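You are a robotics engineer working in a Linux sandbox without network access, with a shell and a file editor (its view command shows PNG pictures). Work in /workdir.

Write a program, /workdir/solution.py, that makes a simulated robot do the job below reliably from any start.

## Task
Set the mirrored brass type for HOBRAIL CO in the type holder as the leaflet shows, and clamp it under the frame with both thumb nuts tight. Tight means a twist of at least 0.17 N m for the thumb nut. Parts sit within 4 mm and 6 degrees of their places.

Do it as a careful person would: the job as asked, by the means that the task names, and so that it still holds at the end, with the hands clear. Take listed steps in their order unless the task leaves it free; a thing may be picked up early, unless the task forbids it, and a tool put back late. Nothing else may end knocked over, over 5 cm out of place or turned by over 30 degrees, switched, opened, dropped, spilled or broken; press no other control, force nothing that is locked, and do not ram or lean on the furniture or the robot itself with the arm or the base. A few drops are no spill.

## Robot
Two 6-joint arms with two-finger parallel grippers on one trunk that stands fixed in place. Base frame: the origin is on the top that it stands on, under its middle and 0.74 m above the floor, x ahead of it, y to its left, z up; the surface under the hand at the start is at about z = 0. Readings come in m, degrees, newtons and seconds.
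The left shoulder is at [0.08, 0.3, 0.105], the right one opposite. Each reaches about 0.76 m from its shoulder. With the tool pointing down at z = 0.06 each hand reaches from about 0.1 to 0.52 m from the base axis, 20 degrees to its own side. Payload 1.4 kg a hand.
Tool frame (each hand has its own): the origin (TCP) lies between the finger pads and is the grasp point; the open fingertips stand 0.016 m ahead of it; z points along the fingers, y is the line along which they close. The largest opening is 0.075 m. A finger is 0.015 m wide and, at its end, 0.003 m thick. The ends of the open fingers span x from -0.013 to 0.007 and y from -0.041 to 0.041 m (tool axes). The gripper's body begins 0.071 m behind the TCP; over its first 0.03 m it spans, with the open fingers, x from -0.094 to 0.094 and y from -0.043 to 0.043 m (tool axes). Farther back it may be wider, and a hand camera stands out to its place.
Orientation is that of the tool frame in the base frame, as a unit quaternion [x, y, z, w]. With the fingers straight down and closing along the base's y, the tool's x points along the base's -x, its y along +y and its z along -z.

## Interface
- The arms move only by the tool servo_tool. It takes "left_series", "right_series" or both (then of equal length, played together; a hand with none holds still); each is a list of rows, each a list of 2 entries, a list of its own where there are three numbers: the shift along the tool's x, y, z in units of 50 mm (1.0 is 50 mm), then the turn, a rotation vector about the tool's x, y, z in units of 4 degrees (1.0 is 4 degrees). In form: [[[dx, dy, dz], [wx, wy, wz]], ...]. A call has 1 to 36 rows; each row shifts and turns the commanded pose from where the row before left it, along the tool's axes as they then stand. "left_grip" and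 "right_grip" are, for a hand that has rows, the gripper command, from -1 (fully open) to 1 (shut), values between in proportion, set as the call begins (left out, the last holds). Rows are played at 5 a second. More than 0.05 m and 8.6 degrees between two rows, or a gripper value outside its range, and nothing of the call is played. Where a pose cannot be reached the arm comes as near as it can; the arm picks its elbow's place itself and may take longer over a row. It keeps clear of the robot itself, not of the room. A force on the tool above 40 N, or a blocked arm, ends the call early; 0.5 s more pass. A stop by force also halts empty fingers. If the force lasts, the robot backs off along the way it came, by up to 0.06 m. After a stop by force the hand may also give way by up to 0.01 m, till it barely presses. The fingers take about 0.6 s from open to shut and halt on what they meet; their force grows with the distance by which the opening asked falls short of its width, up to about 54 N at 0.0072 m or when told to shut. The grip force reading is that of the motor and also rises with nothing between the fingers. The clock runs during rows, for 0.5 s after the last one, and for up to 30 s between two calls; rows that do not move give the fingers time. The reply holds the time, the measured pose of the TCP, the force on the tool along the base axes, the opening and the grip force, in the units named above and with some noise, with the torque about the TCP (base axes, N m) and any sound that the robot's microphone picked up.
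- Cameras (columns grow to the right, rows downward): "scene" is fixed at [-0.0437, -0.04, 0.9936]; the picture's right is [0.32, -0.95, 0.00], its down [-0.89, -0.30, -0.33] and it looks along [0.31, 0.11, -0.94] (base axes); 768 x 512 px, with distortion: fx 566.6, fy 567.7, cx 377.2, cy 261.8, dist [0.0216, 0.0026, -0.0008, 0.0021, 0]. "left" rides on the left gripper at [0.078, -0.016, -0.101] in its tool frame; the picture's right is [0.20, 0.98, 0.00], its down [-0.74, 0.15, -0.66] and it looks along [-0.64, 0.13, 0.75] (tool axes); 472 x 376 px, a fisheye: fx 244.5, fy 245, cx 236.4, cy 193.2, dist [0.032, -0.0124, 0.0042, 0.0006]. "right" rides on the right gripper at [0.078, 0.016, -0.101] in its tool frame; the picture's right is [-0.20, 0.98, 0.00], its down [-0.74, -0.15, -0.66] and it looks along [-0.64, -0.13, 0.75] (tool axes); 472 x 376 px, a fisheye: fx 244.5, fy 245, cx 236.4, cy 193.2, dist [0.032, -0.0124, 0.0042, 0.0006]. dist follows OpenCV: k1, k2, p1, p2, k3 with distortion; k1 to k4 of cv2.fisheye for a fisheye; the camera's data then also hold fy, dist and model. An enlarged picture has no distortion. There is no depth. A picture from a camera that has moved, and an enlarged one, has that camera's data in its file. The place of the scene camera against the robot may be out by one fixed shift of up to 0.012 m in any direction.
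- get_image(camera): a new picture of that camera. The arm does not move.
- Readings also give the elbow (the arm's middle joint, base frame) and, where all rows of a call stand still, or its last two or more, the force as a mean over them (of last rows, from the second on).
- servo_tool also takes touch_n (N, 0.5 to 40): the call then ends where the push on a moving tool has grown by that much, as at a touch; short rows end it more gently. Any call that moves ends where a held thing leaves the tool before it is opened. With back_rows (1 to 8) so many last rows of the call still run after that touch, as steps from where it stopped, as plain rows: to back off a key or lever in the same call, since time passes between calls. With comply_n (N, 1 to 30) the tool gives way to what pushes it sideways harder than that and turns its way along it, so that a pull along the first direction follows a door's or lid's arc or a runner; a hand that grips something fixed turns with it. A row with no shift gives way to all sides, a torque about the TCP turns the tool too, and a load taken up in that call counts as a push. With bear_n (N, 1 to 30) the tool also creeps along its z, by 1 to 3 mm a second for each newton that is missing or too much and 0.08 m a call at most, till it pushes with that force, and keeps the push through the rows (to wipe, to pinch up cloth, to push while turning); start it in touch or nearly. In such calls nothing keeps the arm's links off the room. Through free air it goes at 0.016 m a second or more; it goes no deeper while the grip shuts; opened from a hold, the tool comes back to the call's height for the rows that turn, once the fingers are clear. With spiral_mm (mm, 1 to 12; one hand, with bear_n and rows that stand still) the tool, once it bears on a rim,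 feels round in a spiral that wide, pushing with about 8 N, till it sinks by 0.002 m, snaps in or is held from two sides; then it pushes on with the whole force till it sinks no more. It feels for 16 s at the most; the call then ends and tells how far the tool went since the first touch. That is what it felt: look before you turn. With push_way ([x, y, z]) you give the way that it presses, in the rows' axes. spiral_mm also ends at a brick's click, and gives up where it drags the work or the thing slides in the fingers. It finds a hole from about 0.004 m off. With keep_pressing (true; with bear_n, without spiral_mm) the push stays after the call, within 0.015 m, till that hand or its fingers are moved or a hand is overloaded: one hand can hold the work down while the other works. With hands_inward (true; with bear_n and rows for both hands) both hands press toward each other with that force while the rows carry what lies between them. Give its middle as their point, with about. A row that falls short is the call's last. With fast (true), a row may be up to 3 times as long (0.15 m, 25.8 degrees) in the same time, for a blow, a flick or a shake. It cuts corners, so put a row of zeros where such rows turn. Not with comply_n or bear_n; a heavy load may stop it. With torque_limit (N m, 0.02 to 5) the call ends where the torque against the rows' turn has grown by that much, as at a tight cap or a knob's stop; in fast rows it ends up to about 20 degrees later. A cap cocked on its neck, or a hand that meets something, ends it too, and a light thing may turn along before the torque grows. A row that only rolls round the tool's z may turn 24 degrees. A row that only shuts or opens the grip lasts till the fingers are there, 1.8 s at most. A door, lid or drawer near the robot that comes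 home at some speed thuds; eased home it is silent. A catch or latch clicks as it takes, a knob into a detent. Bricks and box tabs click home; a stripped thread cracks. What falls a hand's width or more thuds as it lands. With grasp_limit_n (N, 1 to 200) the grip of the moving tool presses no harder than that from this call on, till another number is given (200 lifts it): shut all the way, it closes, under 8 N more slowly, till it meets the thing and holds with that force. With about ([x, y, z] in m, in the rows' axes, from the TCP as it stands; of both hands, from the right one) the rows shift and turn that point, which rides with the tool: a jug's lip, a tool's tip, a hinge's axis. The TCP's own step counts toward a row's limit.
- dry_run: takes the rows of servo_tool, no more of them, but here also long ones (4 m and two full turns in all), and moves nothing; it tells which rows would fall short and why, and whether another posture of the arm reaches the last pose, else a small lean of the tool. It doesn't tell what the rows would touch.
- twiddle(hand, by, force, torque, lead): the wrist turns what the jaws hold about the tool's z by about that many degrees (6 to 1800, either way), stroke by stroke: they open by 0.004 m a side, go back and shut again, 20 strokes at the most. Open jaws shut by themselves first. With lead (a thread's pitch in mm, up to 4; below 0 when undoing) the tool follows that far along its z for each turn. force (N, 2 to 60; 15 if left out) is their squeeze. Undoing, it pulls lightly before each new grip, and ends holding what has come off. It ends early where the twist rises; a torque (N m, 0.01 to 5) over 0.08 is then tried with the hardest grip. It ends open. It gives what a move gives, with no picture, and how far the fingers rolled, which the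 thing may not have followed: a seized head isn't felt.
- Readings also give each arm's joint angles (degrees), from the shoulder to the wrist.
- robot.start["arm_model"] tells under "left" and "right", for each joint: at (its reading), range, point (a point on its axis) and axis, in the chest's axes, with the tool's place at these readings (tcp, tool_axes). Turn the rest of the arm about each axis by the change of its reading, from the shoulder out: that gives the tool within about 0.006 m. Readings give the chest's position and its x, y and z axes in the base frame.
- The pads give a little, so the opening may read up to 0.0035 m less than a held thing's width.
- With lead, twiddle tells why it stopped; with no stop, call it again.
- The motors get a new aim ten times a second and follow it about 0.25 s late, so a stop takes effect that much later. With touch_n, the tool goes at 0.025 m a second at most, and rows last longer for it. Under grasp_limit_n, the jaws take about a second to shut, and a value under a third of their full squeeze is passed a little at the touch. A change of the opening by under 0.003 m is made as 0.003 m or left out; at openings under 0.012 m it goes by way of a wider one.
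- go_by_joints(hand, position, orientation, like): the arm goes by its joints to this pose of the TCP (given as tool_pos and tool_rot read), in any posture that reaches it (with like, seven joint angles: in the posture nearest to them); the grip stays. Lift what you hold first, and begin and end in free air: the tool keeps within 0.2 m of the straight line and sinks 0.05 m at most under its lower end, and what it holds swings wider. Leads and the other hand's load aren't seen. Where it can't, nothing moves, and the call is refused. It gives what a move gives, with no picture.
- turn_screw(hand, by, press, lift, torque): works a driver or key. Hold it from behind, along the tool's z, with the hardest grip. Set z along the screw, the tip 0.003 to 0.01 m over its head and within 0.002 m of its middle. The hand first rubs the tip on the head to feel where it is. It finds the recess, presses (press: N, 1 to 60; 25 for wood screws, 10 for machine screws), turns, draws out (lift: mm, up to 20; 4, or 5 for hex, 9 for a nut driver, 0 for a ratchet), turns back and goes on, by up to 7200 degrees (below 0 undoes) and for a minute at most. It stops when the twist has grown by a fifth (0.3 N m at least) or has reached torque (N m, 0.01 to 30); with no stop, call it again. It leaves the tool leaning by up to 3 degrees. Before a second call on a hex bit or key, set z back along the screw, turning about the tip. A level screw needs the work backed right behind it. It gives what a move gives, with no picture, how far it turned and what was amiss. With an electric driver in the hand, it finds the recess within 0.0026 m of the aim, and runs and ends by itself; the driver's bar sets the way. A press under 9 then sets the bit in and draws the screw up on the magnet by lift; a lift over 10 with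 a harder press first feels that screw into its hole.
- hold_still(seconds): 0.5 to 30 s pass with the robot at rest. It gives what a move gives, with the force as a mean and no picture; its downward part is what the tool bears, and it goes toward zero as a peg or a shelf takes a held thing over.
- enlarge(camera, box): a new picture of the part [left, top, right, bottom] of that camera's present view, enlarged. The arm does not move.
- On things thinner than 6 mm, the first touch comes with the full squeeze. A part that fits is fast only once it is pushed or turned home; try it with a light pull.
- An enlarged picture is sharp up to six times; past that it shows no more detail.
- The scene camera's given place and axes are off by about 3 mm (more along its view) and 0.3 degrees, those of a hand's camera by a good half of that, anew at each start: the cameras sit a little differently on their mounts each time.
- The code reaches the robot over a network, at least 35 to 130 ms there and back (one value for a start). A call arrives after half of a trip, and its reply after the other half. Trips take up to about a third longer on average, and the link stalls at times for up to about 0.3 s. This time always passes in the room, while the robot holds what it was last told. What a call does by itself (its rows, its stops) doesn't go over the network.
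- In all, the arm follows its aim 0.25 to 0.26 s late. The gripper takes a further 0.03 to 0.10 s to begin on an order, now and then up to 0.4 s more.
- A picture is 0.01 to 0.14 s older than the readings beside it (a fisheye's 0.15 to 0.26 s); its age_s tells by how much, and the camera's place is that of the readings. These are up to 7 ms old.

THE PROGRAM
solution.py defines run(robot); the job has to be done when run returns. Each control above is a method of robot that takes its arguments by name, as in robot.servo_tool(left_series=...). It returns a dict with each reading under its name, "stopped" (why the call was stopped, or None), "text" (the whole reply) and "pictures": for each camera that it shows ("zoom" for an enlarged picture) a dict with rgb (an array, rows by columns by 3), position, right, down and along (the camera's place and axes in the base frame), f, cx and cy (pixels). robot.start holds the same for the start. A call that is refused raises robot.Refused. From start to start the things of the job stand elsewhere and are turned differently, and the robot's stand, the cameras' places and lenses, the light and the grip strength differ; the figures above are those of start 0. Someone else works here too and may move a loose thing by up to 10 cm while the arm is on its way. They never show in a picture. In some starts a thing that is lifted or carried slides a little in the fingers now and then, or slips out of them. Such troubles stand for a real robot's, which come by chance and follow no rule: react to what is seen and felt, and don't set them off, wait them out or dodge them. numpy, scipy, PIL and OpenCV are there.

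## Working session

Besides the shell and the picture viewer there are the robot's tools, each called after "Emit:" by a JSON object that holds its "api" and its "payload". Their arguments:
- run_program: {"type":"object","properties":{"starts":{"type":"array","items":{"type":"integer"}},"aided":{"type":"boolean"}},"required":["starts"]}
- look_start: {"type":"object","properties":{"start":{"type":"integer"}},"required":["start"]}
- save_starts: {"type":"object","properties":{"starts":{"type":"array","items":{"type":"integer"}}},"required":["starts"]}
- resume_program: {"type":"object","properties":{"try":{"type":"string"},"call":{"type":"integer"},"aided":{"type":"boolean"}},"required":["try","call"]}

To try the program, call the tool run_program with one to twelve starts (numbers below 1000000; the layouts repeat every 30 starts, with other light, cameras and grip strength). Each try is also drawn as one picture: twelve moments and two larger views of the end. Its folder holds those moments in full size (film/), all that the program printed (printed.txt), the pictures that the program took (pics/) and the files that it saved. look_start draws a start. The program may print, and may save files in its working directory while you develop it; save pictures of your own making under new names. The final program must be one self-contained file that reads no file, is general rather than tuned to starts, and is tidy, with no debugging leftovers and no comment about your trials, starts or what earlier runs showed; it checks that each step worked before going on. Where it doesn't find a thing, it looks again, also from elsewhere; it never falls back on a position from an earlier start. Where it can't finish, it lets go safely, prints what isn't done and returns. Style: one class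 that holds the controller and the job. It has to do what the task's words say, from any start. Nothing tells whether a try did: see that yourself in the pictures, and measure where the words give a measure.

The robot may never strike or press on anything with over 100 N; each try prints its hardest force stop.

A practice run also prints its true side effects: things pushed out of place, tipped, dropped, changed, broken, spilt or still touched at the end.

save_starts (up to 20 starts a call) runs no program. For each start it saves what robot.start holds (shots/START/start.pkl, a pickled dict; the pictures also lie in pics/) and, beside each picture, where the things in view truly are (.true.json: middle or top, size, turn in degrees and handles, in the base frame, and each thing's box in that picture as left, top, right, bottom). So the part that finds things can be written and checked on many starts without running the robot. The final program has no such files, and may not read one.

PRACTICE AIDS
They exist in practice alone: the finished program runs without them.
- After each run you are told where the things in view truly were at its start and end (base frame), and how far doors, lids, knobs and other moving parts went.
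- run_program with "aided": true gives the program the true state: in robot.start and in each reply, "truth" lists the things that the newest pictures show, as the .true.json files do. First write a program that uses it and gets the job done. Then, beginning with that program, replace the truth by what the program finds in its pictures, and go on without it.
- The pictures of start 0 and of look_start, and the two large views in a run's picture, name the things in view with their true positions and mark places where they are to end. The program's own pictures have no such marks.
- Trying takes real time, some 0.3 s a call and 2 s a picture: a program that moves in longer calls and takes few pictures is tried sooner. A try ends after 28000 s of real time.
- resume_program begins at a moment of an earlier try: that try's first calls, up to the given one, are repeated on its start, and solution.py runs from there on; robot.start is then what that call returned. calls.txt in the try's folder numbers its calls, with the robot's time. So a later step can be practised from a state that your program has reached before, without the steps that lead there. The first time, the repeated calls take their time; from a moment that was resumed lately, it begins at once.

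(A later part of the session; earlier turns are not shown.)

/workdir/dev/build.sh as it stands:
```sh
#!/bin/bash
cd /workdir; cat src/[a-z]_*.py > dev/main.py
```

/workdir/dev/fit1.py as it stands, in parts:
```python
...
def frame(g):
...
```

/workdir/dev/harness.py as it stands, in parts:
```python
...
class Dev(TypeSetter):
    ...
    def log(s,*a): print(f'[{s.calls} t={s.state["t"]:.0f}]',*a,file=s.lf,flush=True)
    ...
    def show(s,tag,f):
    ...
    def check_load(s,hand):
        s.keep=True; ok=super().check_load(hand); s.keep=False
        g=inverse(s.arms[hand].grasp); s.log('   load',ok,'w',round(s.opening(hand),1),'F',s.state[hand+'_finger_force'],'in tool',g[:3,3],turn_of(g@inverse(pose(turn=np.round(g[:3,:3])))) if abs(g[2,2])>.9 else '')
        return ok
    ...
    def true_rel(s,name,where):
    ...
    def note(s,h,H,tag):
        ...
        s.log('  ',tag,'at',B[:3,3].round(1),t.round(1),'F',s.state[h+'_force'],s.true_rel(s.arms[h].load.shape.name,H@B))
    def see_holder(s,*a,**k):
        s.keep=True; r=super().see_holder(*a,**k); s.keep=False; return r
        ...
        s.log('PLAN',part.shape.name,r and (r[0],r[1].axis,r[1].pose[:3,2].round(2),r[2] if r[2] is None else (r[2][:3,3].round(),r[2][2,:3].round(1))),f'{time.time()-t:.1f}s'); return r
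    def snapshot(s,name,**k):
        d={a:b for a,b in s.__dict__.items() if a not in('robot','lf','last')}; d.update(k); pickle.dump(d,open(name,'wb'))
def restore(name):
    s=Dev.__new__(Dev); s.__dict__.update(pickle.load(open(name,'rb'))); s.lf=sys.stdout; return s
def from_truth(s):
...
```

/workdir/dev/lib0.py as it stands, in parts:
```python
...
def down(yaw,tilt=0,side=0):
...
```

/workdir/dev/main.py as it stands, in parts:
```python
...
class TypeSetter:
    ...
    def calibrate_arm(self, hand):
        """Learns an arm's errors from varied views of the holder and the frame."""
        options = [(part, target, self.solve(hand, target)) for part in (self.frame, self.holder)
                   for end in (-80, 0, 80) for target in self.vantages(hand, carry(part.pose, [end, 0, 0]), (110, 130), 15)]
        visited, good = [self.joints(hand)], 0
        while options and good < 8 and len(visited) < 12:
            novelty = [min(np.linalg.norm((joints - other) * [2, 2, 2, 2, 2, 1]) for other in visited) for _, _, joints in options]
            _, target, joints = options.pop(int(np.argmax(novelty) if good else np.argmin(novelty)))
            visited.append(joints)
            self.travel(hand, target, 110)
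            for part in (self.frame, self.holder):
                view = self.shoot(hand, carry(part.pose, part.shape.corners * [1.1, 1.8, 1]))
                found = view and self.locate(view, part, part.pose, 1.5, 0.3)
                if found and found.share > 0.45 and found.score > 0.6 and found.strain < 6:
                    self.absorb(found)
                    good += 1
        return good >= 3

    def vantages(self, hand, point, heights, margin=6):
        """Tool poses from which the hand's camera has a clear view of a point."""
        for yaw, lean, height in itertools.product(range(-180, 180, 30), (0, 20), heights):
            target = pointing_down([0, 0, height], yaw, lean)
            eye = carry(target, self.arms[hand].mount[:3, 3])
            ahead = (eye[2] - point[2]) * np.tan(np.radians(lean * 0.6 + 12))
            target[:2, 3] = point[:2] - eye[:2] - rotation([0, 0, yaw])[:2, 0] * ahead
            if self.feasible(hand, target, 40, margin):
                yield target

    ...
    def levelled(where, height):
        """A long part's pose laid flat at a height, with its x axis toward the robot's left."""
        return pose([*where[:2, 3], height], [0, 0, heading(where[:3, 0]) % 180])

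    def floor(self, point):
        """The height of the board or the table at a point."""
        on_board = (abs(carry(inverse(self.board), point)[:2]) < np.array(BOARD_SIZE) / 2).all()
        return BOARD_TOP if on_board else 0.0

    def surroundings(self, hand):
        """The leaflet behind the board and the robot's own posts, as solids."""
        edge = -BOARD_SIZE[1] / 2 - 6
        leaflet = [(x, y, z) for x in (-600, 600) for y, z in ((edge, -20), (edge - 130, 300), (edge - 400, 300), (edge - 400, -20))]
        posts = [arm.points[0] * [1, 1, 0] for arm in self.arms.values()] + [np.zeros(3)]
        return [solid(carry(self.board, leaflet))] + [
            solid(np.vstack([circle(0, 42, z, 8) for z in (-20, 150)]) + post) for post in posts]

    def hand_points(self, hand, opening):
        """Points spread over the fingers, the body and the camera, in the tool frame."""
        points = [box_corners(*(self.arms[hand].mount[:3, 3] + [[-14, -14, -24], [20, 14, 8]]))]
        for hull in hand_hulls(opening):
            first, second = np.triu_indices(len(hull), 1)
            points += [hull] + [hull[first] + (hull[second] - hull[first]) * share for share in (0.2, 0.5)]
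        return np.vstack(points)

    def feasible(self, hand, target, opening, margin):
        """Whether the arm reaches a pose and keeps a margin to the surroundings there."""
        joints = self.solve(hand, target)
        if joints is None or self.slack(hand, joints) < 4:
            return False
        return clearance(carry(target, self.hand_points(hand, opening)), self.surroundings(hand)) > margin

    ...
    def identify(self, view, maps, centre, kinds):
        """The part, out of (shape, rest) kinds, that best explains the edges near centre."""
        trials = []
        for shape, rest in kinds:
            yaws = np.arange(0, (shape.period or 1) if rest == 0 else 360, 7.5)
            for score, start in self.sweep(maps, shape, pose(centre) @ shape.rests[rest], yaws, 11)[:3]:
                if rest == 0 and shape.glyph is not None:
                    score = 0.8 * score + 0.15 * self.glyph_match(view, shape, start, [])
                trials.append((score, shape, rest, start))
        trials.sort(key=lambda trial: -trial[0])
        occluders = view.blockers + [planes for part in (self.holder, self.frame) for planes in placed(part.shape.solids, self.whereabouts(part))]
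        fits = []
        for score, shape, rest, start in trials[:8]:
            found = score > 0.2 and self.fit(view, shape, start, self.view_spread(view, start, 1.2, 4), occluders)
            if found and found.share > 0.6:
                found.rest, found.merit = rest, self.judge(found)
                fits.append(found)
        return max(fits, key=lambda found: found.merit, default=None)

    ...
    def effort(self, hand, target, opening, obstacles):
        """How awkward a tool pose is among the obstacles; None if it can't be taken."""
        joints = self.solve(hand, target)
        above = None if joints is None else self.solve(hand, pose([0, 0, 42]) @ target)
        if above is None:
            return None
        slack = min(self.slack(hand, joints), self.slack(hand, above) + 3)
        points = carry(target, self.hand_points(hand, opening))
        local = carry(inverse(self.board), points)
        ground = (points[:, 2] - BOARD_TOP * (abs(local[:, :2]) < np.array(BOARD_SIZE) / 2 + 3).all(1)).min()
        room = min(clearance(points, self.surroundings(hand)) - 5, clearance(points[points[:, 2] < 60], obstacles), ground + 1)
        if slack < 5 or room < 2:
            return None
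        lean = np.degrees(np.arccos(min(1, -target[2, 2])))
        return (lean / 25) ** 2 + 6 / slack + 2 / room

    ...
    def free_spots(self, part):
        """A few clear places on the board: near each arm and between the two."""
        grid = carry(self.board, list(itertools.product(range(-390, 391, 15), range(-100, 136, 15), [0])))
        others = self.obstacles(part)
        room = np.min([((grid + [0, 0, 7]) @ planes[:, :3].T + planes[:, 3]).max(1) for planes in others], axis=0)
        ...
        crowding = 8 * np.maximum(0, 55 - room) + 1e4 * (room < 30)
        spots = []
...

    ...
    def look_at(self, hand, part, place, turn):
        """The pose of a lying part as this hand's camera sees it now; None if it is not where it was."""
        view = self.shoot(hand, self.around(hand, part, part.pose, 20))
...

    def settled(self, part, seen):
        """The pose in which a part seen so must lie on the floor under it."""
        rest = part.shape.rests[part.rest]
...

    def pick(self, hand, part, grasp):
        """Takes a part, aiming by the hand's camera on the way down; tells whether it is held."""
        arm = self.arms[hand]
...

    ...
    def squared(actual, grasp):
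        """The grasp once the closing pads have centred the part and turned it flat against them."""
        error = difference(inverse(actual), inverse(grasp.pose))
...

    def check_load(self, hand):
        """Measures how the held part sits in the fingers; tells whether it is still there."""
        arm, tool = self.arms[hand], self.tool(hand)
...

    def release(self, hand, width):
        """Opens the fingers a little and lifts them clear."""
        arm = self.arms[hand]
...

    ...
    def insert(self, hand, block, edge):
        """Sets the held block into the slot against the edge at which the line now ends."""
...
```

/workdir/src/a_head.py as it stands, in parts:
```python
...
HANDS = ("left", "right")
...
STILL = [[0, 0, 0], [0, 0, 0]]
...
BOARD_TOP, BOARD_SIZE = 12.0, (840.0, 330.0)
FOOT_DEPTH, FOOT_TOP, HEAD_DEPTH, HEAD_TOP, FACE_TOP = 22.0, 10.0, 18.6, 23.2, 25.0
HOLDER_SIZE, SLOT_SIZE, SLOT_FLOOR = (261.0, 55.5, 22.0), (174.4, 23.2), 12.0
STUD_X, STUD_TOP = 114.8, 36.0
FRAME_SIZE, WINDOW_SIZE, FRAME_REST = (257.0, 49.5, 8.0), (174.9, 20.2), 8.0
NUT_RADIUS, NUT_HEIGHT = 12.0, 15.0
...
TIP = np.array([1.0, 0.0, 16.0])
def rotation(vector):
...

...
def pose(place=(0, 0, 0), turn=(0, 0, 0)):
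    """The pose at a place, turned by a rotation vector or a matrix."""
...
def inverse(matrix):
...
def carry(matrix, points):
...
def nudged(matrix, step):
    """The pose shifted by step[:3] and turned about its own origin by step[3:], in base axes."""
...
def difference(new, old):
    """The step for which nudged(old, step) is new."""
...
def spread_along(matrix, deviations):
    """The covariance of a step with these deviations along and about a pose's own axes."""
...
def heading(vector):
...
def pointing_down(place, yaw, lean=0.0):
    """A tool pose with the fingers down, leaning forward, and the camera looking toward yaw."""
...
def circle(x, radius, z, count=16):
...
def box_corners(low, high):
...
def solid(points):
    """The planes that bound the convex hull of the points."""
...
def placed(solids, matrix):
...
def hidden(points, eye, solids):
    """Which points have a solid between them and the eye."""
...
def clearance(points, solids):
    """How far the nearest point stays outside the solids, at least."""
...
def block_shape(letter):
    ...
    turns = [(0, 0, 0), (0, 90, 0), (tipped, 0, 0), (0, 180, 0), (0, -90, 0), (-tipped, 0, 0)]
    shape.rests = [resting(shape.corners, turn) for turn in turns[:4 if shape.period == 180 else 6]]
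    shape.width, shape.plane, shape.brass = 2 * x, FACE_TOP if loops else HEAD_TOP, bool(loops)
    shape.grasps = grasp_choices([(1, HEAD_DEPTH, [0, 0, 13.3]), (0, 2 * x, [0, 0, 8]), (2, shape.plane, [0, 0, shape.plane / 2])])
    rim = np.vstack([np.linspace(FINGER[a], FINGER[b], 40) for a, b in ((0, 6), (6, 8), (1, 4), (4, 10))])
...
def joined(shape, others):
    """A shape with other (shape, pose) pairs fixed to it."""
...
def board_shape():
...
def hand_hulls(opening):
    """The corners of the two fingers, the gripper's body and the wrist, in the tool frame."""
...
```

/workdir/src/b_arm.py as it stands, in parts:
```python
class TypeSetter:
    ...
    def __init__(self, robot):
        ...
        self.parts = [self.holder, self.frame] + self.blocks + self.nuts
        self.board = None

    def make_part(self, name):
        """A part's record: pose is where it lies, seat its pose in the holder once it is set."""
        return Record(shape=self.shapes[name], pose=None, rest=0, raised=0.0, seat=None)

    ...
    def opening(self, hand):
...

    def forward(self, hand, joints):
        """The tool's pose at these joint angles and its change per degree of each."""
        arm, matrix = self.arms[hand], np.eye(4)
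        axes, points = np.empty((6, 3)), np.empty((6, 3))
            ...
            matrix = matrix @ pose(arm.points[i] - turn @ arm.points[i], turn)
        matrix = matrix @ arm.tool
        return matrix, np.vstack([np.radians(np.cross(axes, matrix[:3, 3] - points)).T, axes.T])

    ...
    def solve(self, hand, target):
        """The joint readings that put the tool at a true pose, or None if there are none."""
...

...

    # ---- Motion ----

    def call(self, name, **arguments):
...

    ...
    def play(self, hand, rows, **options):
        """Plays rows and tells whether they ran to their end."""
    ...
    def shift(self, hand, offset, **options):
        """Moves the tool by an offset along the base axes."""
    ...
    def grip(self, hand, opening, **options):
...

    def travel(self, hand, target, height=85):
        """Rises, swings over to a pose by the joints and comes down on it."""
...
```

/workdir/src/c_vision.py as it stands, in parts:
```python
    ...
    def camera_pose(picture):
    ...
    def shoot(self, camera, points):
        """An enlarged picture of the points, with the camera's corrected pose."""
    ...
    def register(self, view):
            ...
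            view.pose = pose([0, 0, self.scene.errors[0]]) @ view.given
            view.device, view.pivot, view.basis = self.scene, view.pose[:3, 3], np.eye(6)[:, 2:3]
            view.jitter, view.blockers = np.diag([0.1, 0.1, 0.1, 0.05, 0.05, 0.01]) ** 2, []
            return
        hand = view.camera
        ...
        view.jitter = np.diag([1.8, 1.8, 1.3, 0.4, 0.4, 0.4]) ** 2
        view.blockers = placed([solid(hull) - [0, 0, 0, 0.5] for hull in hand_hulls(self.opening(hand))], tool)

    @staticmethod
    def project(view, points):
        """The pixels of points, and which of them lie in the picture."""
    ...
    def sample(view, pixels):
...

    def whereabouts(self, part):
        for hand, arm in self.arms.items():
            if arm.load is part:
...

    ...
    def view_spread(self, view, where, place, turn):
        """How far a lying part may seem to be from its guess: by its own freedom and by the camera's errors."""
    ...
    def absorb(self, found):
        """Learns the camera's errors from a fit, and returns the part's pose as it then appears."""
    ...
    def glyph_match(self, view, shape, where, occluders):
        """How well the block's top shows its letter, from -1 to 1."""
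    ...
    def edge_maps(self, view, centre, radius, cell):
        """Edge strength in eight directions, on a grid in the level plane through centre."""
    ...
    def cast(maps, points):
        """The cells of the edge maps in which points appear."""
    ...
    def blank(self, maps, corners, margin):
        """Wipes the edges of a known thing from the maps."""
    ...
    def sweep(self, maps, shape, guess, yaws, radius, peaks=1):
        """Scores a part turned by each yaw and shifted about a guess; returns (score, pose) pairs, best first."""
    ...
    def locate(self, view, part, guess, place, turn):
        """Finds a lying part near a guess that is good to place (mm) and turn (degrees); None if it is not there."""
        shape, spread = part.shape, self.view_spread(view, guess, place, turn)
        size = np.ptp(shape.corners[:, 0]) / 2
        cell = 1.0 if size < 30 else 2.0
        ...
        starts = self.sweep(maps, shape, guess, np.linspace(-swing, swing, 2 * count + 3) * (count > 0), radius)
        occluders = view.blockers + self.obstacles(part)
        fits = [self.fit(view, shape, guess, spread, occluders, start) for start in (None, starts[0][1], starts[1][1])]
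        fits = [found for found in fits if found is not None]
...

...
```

View /workdir/dev/s.png

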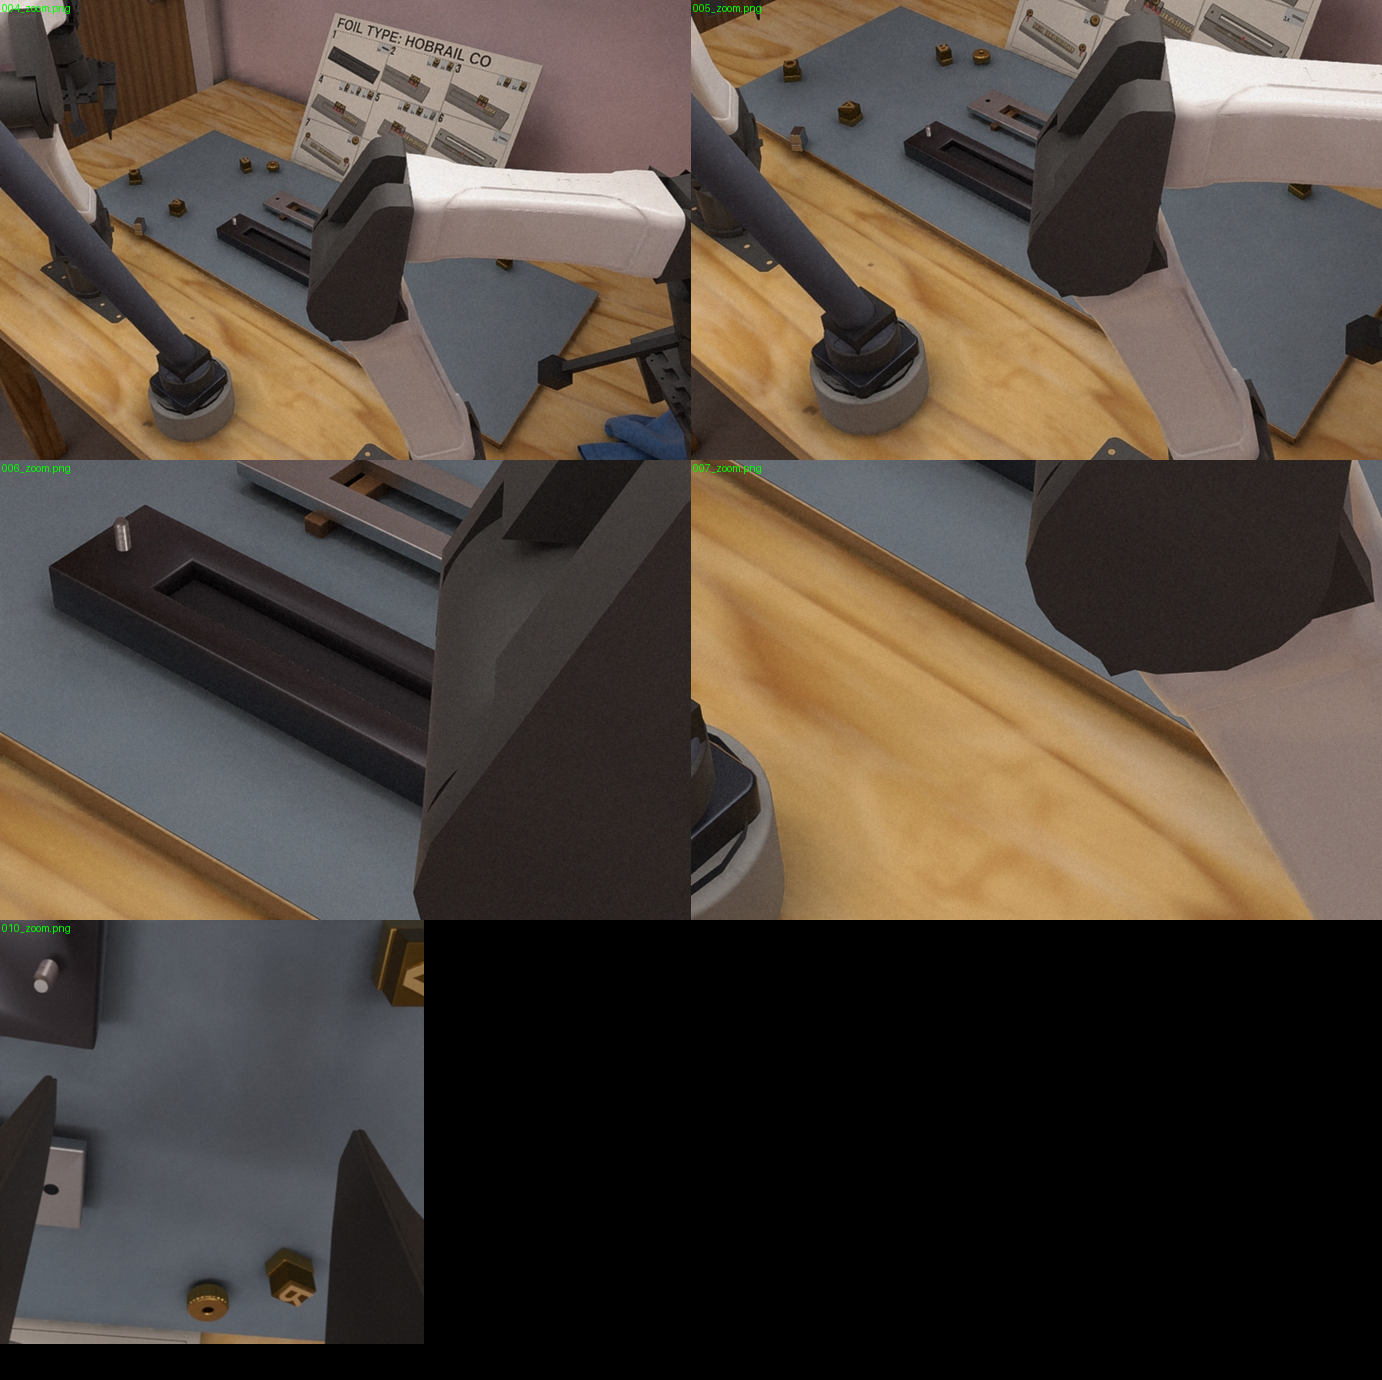

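```bash
cd /workdir; python3 - <<'E'
import json,pickle,numpy as np
np.set_printoptions(precision=2,suppress=True,linewidth=200)
for s in range(20):
    d=pickle.load(open(f'shots/{s}/start.pkl','rb')); p=d['pictures']['scene']
    print(s,np.round(np.array(p['position'])*1000),np.array(p['along']),round(p['f']),np.round(np.array(d['chest position'])*1000),end=' | ' if s%2==0 else '\n')
m=d['arm_model']['left']; print({k:np.array(v).tolist() for k,v in m.items()})
E
```

```text
0 [-44. -40. 994.] [ 0.31  0.11 -0.94] 567 [ -0.  -0. 105.] | 1 [ -76. -310.  889.] [ 0.4   0.37 -0.84] 660 [  0.   0. 105.]
2 [ -90.  -98. 1050.] [ 0.31  0.02 -0.95] 691 [  0.   0. 105.] | 3 [-104.  577. 1162.] [ 0.26 -0.48 -0.84] 691 [  0.   0. 105.]
4 [ 123.    2. 1004.] [ 0.15  0.01 -0.99] 614 [  0.  -0. 105.] | 5 [-73. 180. 992.] [ 0.31 -0.23 -0.92] 635 [ -0.   0. 105.]
6 [-307. -645. 1012.] [ 0.47  0.52 -0.72] 691 [  0.  -0. 105.] | 7 [ -94. -542.  742.] [ 0.39  0.57 -0.72] 638 [  0.   0. 105.]
8 [-283.  125. 1320.] [ 0.39 -0.11 -0.92] 691 [  0.  -0. 105.] | 9 [-146. -406.  781.] [ 0.45  0.5  -0.74] 691 [  0.   0. 105.]
10 [-109. -350.  874.] [ 0.4   0.37 -0.84] 562 [ -0.   0. 105.] | 11 [ -66. -461.  785.] [ 0.38  0.54 -0.75] 669 [  0.   0. 105.]
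12 [-274. -438.  663.] [ 0.63  0.49 -0.6 ] 691 [  0.   0. 105.] | 13 [-201. -483.  674.] [ 0.52  0.57 -0.64] 691 [ -0.   0. 105.]
14 [ -12. -347.  903.] [ 0.29  0.41 -0.86] 588 [ -0.   0. 105.] | 15 [-183. -519.  661.] [ 0.55  0.63 -0.55] 691 [  0.   0. 105.]
16 [-293. -441.  702.] [ 0.6   0.47 -0.64] 691 [ -0.   0. 105.] | 17 [ 115.   77. 1036.] [ 0.16 -0.08 -0.98] 655 [  0.   0. 105.]
18 [-149. -298.  862.] [ 0.44  0.33 -0.83] 566 [ -0.   0. 105.] | 19 [-179. -338.  813.] [ 0.48  0.4  -0.78] 597 [ -0.   0. 105.]
{'at': [0.42, 25.76, 0.0, 76.63, 79.32, 89.71, 0.43], 'range': [[-148.0, 173.0], [-88.0, 118.0], [0.0, 0.0], [2.0, 175.0], [-88.0, 88.0], [2.0, 178.0], [-118.0, 118.0]], 'point': [[0.06, 0.3, -0.0409], [0.08, 0.2998, 0.0], [0.08, 0.2998, 0.0], [0.1947, 0.299, 0.2378], [0.4469, 0.2971, 0.2438], [0.4842, 0.2969, 0.1687], [0.4436, 0.297, 0.1346]], 'axis': [[0.0, 0.0, -1.0], [0.0074, 1.0, 0.0], [0.0, 0.0, 0.0], [0.0074, 1.0, 0.0], [0.0074, 1.0, 0.0], [0.9995, -0.0074, -0.0298], [0.0298, 0.0048, 0.9995]], 'slides': [False, False, False, False, False, False, False], 'tcp': [0.3958, 0.2964, 0.0049], 'tool_axes': [[-0.9996, -0.0002, 0.0299], [-0.0003, 1.0, -0.0048], [-0.0298, -0.0048, -0.9995]]}
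```

```bash
cd /workdir; python3 - <<'E'
def sub(p,*pairs):
    s=open(p).read()
    for a,b in pairs:
        assert a in s,(p,a)
        s=s.replace(a,b)
    open(p,'w').write(s)
sub('src/a_head.py',
("(261.0, 55.5, 22.0)","(261.0, 55.8, 22.0)"),("(257.0, 49.5, 8.0)","(257.0, 49.9, 8.0)"),
("for turn in turns[:4 if shape.period == 180 else 6]]","for turn in turns]"),
("[0, 0, 13.3]","[0, 0, 14.3]"))
sub('src/b_arm.py',
("pose=None, rest=0, raised=0.0, seat=None)","pose=None, raised=0.0, seat=None)"),
("        self.board = None\n","        self.board, self.mirages = None, []\n"),
('''    def forward(self, hand, joints):
        """The tool's pose at these joint angles and its change per degree of each."""
''','''    def chain(self, hand, joints):
        """The tool's pose at these joint angles, and each joint's axis and a point on it."""
'''),
('''        matrix = matrix @ arm.tool
        return matrix, np.vstack''','''        return matrix @ arm.tool, axes, points

    def forward(self, hand, joints):
        """The tool's pose at these joint angles and its change per degree of each."""
        matrix, axes, points = self.chain(hand, joints)
        return matrix, np.vstack'''),
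('''    # ---- Motion ----
''','''    def limbs(self, hand, joints):
        """An arm's bulk at these joint angles, as solids."""
        tool, _, (base, shoulder, elbow, wrist, _, _) = self.chain(hand, joints)
        knee = elbow + (elbow - shoulder) * 0.18
        ball = np.vstack([np.eye(3) * 48, np.eye(3) * -48, box_corners((-30,) * 3, (30,) * 3)])
        links = [solid(np.vstack([ball + start, ball + end])) for start, end in ((base, shoulder), (shoulder, knee), (knee, wrist))]
        return links + [solid(np.vstack([ball + wrist, carry(tool, np.vstack(hand_hulls(75) + [[90, 0, -100]]))]))]

    # ---- Motion ----
'''),
("def travel(self, hand, target, height=85):","def travel(self, hand, target, height=100):"),
)
sub('src/c_vision.py',
("""            view.jitter, view.blockers = np.diag([0.1, 0.1, 0.1, 0.05, 0.05, 0.01]) ** 2, []
""","""            view.jitter = np.diag([0.1, 0.1, 0.1, 0.05, 0.05, 0.01]) ** 2
            view.blockers = [planes for hand in HANDS for planes in self.limbs(hand, self.joints(hand))]
"""),
("""        view.blockers = placed([solid(hull) - [0, 0, 0, 0.5] for hull in hand_hulls(self.opening(hand))], tool)
""","""        view.hulls = [carry(tool, hull) for hull in hand_hulls(self.opening(hand))]
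        view.blockers = [solid(hull) - [0, 0, 0, 0.5] for hull in view.hulls]
"""),
("view.device, view.pivot, view.basis = self.scene, view.pose[:3, 3], np.eye(6)[:, 2:3]","view.device, view.pivot, view.basis, view.hulls = self.scene, view.pose[:3, 3], np.eye(6)[:, 2:3], []"),
("""        shape, spread = part.shape, self.view_spread(view, guess, place, turn)
""","""        shape, members = self.assembly(part)
        spread = self.view_spread(view, guess, place, turn)
"""),
("occluders = view.blockers + self.obstacles(part)\n        fits = [self.fit(view, shape, guess, spread, occluders, start)","occluders = view.blockers + self.obstacles(*members)\n        fits = [self.fit(view, shape, guess, spread, occluders, start)"),
("""    def whereabouts(self, part):
""",'''    def assembly(self, part):
        """A part's shape, for the holder with all that is set in it, and the parts that make it up."""
        members = [other for other in self.parts if other.seat is not None and part is self.holder]
        return joined(part.shape, [(other.shape, other.seat) for other in members]), [part] + members

    def whereabouts(self, part):
'''),
)
E
cat > src/d_find.py <<'E'
    def calibrate_arm(self, hand):
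        """Learns an arm's errors from varied views of the holder and the frame."""
        options = [(target, self.solve(hand, target)) for part in (self.frame, self.holder) for end in (-80, 0, 80)
                   for target in self.vantages(hand, carry(part.pose, [end, 0, 0]), (110, 130), 15)]
        visited, good = [self.joints(hand)], 0
        while options and good < 8 and len(visited) < 12:
            novelty = [min(np.linalg.norm((joints - other) * [2, 2, 2, 2, 2, 1]) for other in visited) for _, joints in options]
            target, joints = options.pop(int(np.argmax(novelty) if good else np.argmin(novelty)))
            visited.append(joints)
            self.travel(hand, target, 110)
            for part in (self.frame, self.holder):
                view = self.shoot(hand, carry(part.pose, part.shape.corners * [1.1, 1.8, 1]))
                found = view and self.locate(view, part, part.pose, 1.5, 0.3)
                if found and found.share > 0.45 and found.score > 0.6 and found.strain < 6:
                    self.absorb(found)
                    good += 1
        return good >= 3

    def vantages(self, hand, point, heights, margin=6):
        """Tool poses from which the hand's camera has a clear view of a point."""
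        for yaw, lean, height in itertools.product(range(-180, 180, 30), (0, 20), heights):
            target = pointing_down([0, 0, height], yaw, lean)
            eye = carry(target, self.arms[hand].mount[:3, 3])
            ahead = (eye[2] - point[2]) * np.tan(np.radians(lean * 0.6 + 12))
            target[:2, 3] = point[:2] - eye[:2] - rotation([0, 0, yaw])[:2, 0] * ahead
            if self.feasible(hand, target, 40, margin):
                yield target

    def nearest(self, hand, targets):
        """The tool pose that takes the least turning of the joints; None if there is none."""
        return min(targets, key=lambda target: np.linalg.norm(self.solve(hand, target) - self.joints(hand)), default=None)

    # ---- The bench ----

    def parking(self, hand, bearing=60, radius=220):
        """A high tool pose at a bearing outward from the arm's base."""
        arm = self.arms[hand]
        place = arm.points[0] * [1, 1, 0] + rotation([0, 0, bearing * arm.side]) @ [radius, 0, 160]
        return pointing_down(place, bearing * arm.side, 22)

    def park(self, hand, target=None):
        target = self.parking(hand) if target is None else target
        if np.linalg.norm(difference(target, self.tool(hand))[:3]) > 30:
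            self.travel(hand, target, 140)

    def make_way(self, hand):
        """Takes the other hand aside."""
        other = HANDS[1 - HANDS.index(hand)]
        place = self.tool(other)[:3, 3]
        if place[1] * self.arms[other].side < 450 or place[2] < 130:
            self.park(other)

    def unveil(self, points):
        """Takes both arms to where they hide the fewest of the points from the scene camera; tells which then show."""
        eye, shown = self.camera_pose(self.scene.lens)[:3, 3], np.ones(len(points), bool)
        for hand in sorted(HANDS, key=lambda hand: abs(self.tool(hand)[1, 3])):
            options = [self.parking(hand, bearing, radius) for bearing in (60, 85, 110, 20, -20) for radius in (220, 340)]
            veils = [hidden(points, eye, self.limbs(hand, self.solve(hand, target))) for target in options]
            best = int(np.argmin([veil.sum() for veil in veils]))
            self.park(hand, options[best])
            shown &= ~veils[best]
        return shown

    def find_board(self):
        self.unveil(np.array(list(itertools.product(range(130, 460, 30), range(-200, 380, 30), [20.0]))))
        view = self.shoot("scene", box_corners((60, -520, 0), (560, 620, 0)))
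        shape, middle = board_shape(), np.array([300.0, 0, BOARD_TOP])
        start = self.sweep(self.edge_maps(view, middle, 750, 4), shape, pose(middle), np.arange(70, 110, 0.7), 250)[0][1]
        found = self.fit(view, shape, start, self.view_spread(view, start, 6, 1), view.blockers)
        if found is not None and found.score > 0.3:
            self.board = self.levelled(found.pose, BOARD_TOP)
        return self.board is not None

    def find_long(self, part):
        """Finds the holder or the frame through the scene camera, with the arms at one place after another."""
        grid = carry(self.board, list(itertools.product(range(-270, 271, 30), range(-120, 211, 30), [10])))
        for attempt in range(4):
            self.unveil(grid[self.random.random(len(grid)) < 0.2 ** attempt] if attempt < 2 else grid[attempt::97])
            view = self.shoot("scene", grid)
            fits = [found for raised in ((0,) if part is self.holder else (FRAME_REST, 0))
                    for found in self.long_fits(view, part, raised)]
            for rough in sorted(fits, key=lambda found: -found.score)[:3]:
                raised = rough.guess[2, 3] - BOARD_TOP
                guess = self.levelled(rough.pose, BOARD_TOP + raised)
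                close = self.shoot("scene", carry(guess, part.shape.corners * [1.1, 1.5, 1]))
                found = close and self.locate(close, part, guess, 4, 0.5)
                if found and found.score > 0.55 and found.share > 0.55 and self.tells_apart(part, found):
                    part.pose, part.raised = self.levelled(self.absorb(found), BOARD_TOP + raised), raised
                    return True
        return False

    def long_fits(self, view, part, raised):
        """Rough fits of a long part at the likeliest places in a picture."""
        shape, middle, starts = self.assembly(part)[0], self.board[:3, 3] + [0, 0, raised], []
        maps = self.edge_maps(view, middle + [0, 0, shape.plane], 460, 2.5)
        yaws = np.arange(0, 180, 1.5)
        for _, start in self.sweep(maps, shape, pose(middle), yaws, 300, 3):
            if len(starts) < 3 and all(np.linalg.norm(start[:3, 3] - other[:3, 3]) > 35 for other in starts):
                starts.append(start)
        fits = [self.fit(view, shape, start, self.view_spread(view, start, 5, 1.5), view.blockers) for start in starts]
        return [found for found in fits if found is not None]

    def tells_apart(self, part, found):
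        """Whether a fit shows this long part and not its look-alike: the frame is the one with the bare board inside."""
        other = self.frame if part is self.holder else self.holder
        if other.pose is not None and other.seat is None and np.linalg.norm(other.pose[:2, 3] - found.pose[:2, 3]) < 40:
            return False
        view = found.view
        rival = self.fit(view, other.shape, found.pose, self.view_spread(view, found.pose, 5, 0.5) + np.diag([0, 0, 30, 0, 0, 0]),
                         view.blockers, pose([0, 0, part.shape.plane - other.shape.plane]) @ found.pose)
        return other.seat is not None or rival is None or rival.score < found.score

    @staticmethod
    def levelled(where, height):
        """A long part's pose laid flat at a height, with its x axis toward the robot's left."""
        return pose([*where[:2, 3], height], [0, 0, heading(where[:3, 0]) % 180])

    def floor(self, point):
        """The height of the board or the table at a point."""
        on_board = (abs(carry(inverse(self.board), point)[:2]) < np.array(BOARD_SIZE) / 2).all()
        return BOARD_TOP if on_board else 0.0

    def surroundings(self):
        """The leaflet behind the board and the robot's own posts, as solids."""
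        edge = -BOARD_SIZE[1] / 2 - 6
        leaflet = [(x, y, z) for x in (-600, 600) for y, z in ((edge, -20), (edge - 130, 300), (edge - 400, 300), (edge - 400, -20))]
        posts = [arm.points[0] * [1, 1, 0] for arm in self.arms.values()] + [np.zeros(3)]
        return [solid(carry(self.board, leaflet))] + [
            solid(np.vstack([circle(0, 42, z, 8) for z in (-20, 150)]) + post) for post in posts]

    def hand_points(self, hand, opening):
        """Points spread over the fingers, the body and the camera, in the tool frame."""
        points = [box_corners(*(self.arms[hand].mount[:3, 3] + [[-14, -14, -24], [20, 14, 8]]))]
        for hull in hand_hulls(opening):
            first, second = np.triu_indices(len(hull), 1)
            points += [hull] + [hull[first] + (hull[second] - hull[first]) * share for share in (0.2, 0.5)]
        return np.vstack(points)

    def feasible(self, hand, target, opening, margin):
        """Whether the arm reaches a pose and keeps a margin to the surroundings there."""
        joints = self.solve(hand, target)
        if joints is None or self.slack(hand, joints) < 4:
            return False
        return clearance(carry(target, self.hand_points(hand, opening)), self.walls) > margin

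    # ---- Loose parts ----

    def judge(self, found):
        """Rates a fit from 0 to about 1, by its edges, its colour and its letter."""
        shape, view = found.shape, found.view
        middle = shape.corners.mean(0)
        points = carry(found.pose, middle + (shape.points[found.shown] - middle) * 0.7)
        colours = self.sample(view, self.project(view, points)[0][None])[0]
        if shape.plane > 10 and ((colours[:, 0] - colours[:, 2] > 0.24).mean() > 0.25) != shape.brass:
            return 0.0
        if shape.glyph is None or found.pose[2, 2] < 0.8:
            return found.score
        return 0.6 * found.score + 0.45 * self.glyph_match(view, shape, found.pose, view.blockers)

    def identify(self, view, maps, centre, kinds):
        """The part, out of (shape, rest) kinds, that best explains the edges near centre."""
        trials = []
        for shape, rest in kinds:
            yaws = np.arange(0, (shape.period or 1) if rest == 0 else 360, 7.5)
            for score, start in self.sweep(maps, shape, pose(centre) @ shape.rests[rest], yaws, 11)[:3]:
                if rest == 0 and shape.glyph is not None:
                    score = 0.8 * score + 0.15 * self.glyph_match(view, shape, start, [])
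                trials.append((score, shape, start))
        trials.sort(key=lambda trial: -trial[0])
        occluders, fits = view.blockers + self.obstacles(*self.loose()), []
        for score, shape, start in trials[:8]:
            found = score > 0.2 and self.fit(view, shape, start, self.view_spread(view, start, 1.2, 4), occluders)
            if found and found.share > 0.6:
                found.merit = self.judge(found)
                fits.append(found)
        return max(fits, key=lambda found: found.merit, default=None)

    def spot(self, view, centre, radius, kinds):
        """The small parts, not yet known, that a picture shows within a square around centre."""
        maps = self.edge_maps(view, np.r_[centre[:2], BOARD_TOP + 22], radius + 45, 1.0)
        for hull in view.hulls[:3]:
            self.blank(maps, hull, 3)
        for part in (self.holder, self.frame):
            if (where := self.whereabouts(part)) is not None:
                self.blank(maps, carry(where, part.shape.corners), 2)
        sums = np.array([cv2.blur(layer, (24, 24)) for layer in maps.layers])
        busy = np.minimum(sums[:4], sums[4:]).max(0)
        columns, rows = np.meshgrid(*[np.arange(len(busy))] * 2)
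        ground = maps.origin + np.dstack([columns, rows, 0 * rows])
        busy[busy < maximum_filter(busy, 9)] = 0
        busy[(abs(ground - centre)[..., :2] > radius).any(-1) | (carry(inverse(self.board), ground)[..., 1] < -BOARD_SIZE[1] / 2)] = 0

        def strike(shape, where, reach):
            column, row = self.cast(maps, carry(where, shape.corners).mean(0))
            busy[np.hypot(rows - row, columns - column) < reach] = 0

        for part in self.loose():
            if part.pose is not None:
                strike(part.shape, part.pose, 20)
        finds = []
        for _ in range(14):
            peak = np.unravel_index(busy.argmax(), busy.shape)
            if busy[peak] < 0.035:
                break
            floor = self.floor(ground[peak])
            middle = maps.eye + (ground[peak] - maps.eye) * (floor + 15 - maps.eye[2]) / (maps.origin[2] - maps.eye[2])
            veiled = hidden(middle[None], maps.eye, view.blockers)[0]
            found = not veiled and self.identify(view, maps, np.r_[middle[:2], floor], kinds)
            busy[np.hypot(rows - peak[0], columns - peak[1]) < 15] = 0
            if found and found.merit > (0.75 if found.shape.glyph is not None and found.pose[2, 2] > 0.8 else 0.62):
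                finds.append(found)
                strike(found.shape, found.pose, 24)
        return finds

    def loose(self):
        return [part for part in self.blocks + self.nuts if part.seat is None]

    def tiles(self, size, margin):
        """The middles of squares that cover the board, and the table around it by a margin."""
        low, high = np.array(BOARD_SIZE) / -2 - [margin, 0], np.array(BOARD_SIZE) / 2 + margin
        ranges = [np.linspace(a + size / 2, b - size / 2, int(np.ceil((b - a) / size))) for a, b in zip(low, high)]
        return carry(self.board, list(itertools.product(*ranges, [0])))

    def outlooks(self):
        """Yields sets of (view, centre, radius): of the scene camera with the arms here and there, then of the hands."""
        unseen = self.tiles(30, 70)
        for _ in range(3):
            shown = self.unveil(unseen + [0, 0, 12])
            centres = [centre for centre in self.tiles(200, 70) if (abs(unseen[shown] - centre).max(1) < 100).any()]
            views = [(self.shoot("scene", centre + box_corners((-115, -115, 0), (115, 115, 20))), centre, 108) for centre in centres]
            yield [entry for entry in views if entry[0] is not None]
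            unseen = unseen[~shown]
            if not len(unseen):
                break
        for hand in HANDS:
            self.make_way(hand)
            self.grip(hand, 75)
            for centre in self.tiles(130, 70):
                target = centre[1] * self.arms[hand].side > -65 and self.nearest(hand, self.vantages(hand, centre, (120,), 12))
                if isinstance(target, np.ndarray):
                    self.travel(hand, target, 120)
                    view = self.shoot(hand, centre + box_corners((-85, -85, 0), (85, 85, 25)))
                    yield [(view, centre, 75)] if view else []

    def search(self, part):
        """Looks for a part from ever more viewpoints, and notes the other loose parts that show on the way."""
        if part is self.holder or part is self.frame:
            return self.find_long(part)
        for views in self.outlooks():
            for lying in (False, True):
                shapes = {other.shape.name: other.shape for other in self.loose() if other.pose is None or not lying}
                kinds = [(shape, rest) for shape in shapes.values()
                         for rest in (range(1, len(shape.rests) - 2 * (shape.period == 180)) if lying else [0])]
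                finds = [found for view in views for found in self.spot(*view, kinds)]
                for found in sorted(finds, key=lambda found: -found.merit):
                    self.assign(found)
                if part.pose is not None:
                    return True
        return False

    def assign(self, found):
        """Gives a find to a part of its kind, unless its place is taken or has proved empty."""
        twins = [part for part in self.loose() if part.shape is found.shape]
        where, doubtful = self.settled(twins[0], found.pose), found.merit < 0.85
        taken = [carry(part.pose, part.shape.corners).mean(0) for part in self.loose() if part.pose is not None]
        taken += [place for name, place in self.mirages if name == found.shape.name and doubtful and found.view.camera == "scene"]
        if any(np.linalg.norm(carry(where, found.shape.corners).mean(0) - place) < 12 for place in taken):
            return
        for part in twins:
            if part.pose is None or (len(twins) == 1 and not doubtful and where[2, 2] > 0.9):
                part.pose = where
                return

E
cat > src/e_plan.py <<'E'
    # ---- Planning ----

    def effort(self, hand, target, opening, obstacles):
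        """How awkward a tool pose is among the obstacles; None if it can't be taken."""
        joints = self.solve(hand, target)
        above = None if joints is None else self.solve(hand, pose([0, 0, 42]) @ target)
        if above is None:
            return None
        slack = min(self.slack(hand, joints), self.slack(hand, above) + 3)
        points = carry(target, self.hand_points(hand, opening))
        local = carry(inverse(self.board), points)
        ground = (points[:, 2] - BOARD_TOP * (abs(local[:, :2]) < np.array(BOARD_SIZE) / 2 + 3).all(1)).min()
        low = points[points[:, 2] < 60]
        room = min(clearance(points, self.walls) - 5, clearance(low, obstacles) if len(low) else np.inf, ground + 1)
        if slack < 5 or room < 2:
            return None
        lean = np.degrees(np.arccos(min(1, -target[2, 2])))
        return (lean / 25) ** 2 + 6 / slack + 2 / room

    def holds(self, part, where, final=False):
        """The effort of each (hand, grasp number) that can hold a part at a pose; final ones can set it in the holder."""
        obstacles, efforts = [] if final else self.obstacles(part), {}
        for number, grasp in enumerate(part.shape.grasps):
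            target = where @ grasp.pose
            if target[2, 2] < -0.6 and abs(target[2, 1]) < 0.16 and (grasp.final or not final):
                for hand in HANDS:
                    effort = self.effort(hand, target, grasp.width + 14, obstacles)
                    if effort is not None:
                        efforts[hand, number] = effort
        return efforts

    def free_spots(self, part):
        """A few clear places on the board: near each arm and between the two."""
        grid = carry(self.board, list(itertools.product(range(-390, 391, 15), range(-100, 136, 15), [0])))
        others = self.obstacles(part)
        room = np.min([((grid + [0, 0, 9]) @ planes[:, :3].T + planes[:, 3]).max(1) for planes in others + self.rests], axis=0)
        reach = np.array([np.linalg.norm(grid[:, :2] - arm.points[0, :2], axis=1) for arm in self.arms.values()])
        crowding = 8 * np.maximum(0, 55 - room) + 1e4 * (room < 30)
        spots = []
        for strain in (abs(reach - 270).max(0), abs(reach - 270).max(0), abs(reach[0] - 260), abs(reach[1] - 260)):
            spots.append(grid[np.argmin(strain + crowding)])
            crowding = crowding + 1e4 * (np.linalg.norm(grid - spots[-1], axis=1) < 60)
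        return spots

    def plan(self, part, seat):
        """The first move on the easiest way to a seat: its hand, its grasp and where to put the part down, if at all."""
        goals = self.holds(part, self.holder.pose @ seat, final=True)
        twins = [part.pose @ pose(turn=[0, 0, yaw]) for yaw in range(0, 360, part.shape.period or 30)]
        starts = [(where, self.holds(part, where)) for where in twins]

        def link(first, second):
            return min(((first[key] + second[key], key) for key in first if key in second), default=(np.inf, None))

        def best_of(stops):
            moves = [(cost + effort, key, where, stop) for stop, efforts, cost in stops for where, here in starts
                     for effort, key in [link(here, efforts)]]
            return min(moves, key=lambda move: move[0])

        best = best_of([(None, goals, 0)])
        for rests in (part.shape.rests[:1], part.shape.rests):
            if best[0] < (3.5 if len(rests) == 1 and part is not self.frame else np.inf):
                break
            stops = [pose(spot, [0, 0, yaw]) @ rest for spot in self.free_spots(part) for rest in rests for yaw in range(0, 360, 30)]
            holds = [self.holds(part, stop) for stop in stops]
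            costs = [2 + link(efforts, goals)[0] for efforts in holds]
            for _ in range(2):
                costs = [min(cost, min(2 + link(efforts, other)[0] + onward for other, onward in zip(holds, costs)))
                         for efforts, cost in zip(holds, costs)]
            best = min(best, best_of(list(zip(stops, holds, costs))), key=lambda move: move[0])
        cost, key, where, stop = best
        if cost == np.inf:
            return None
        part.pose = where
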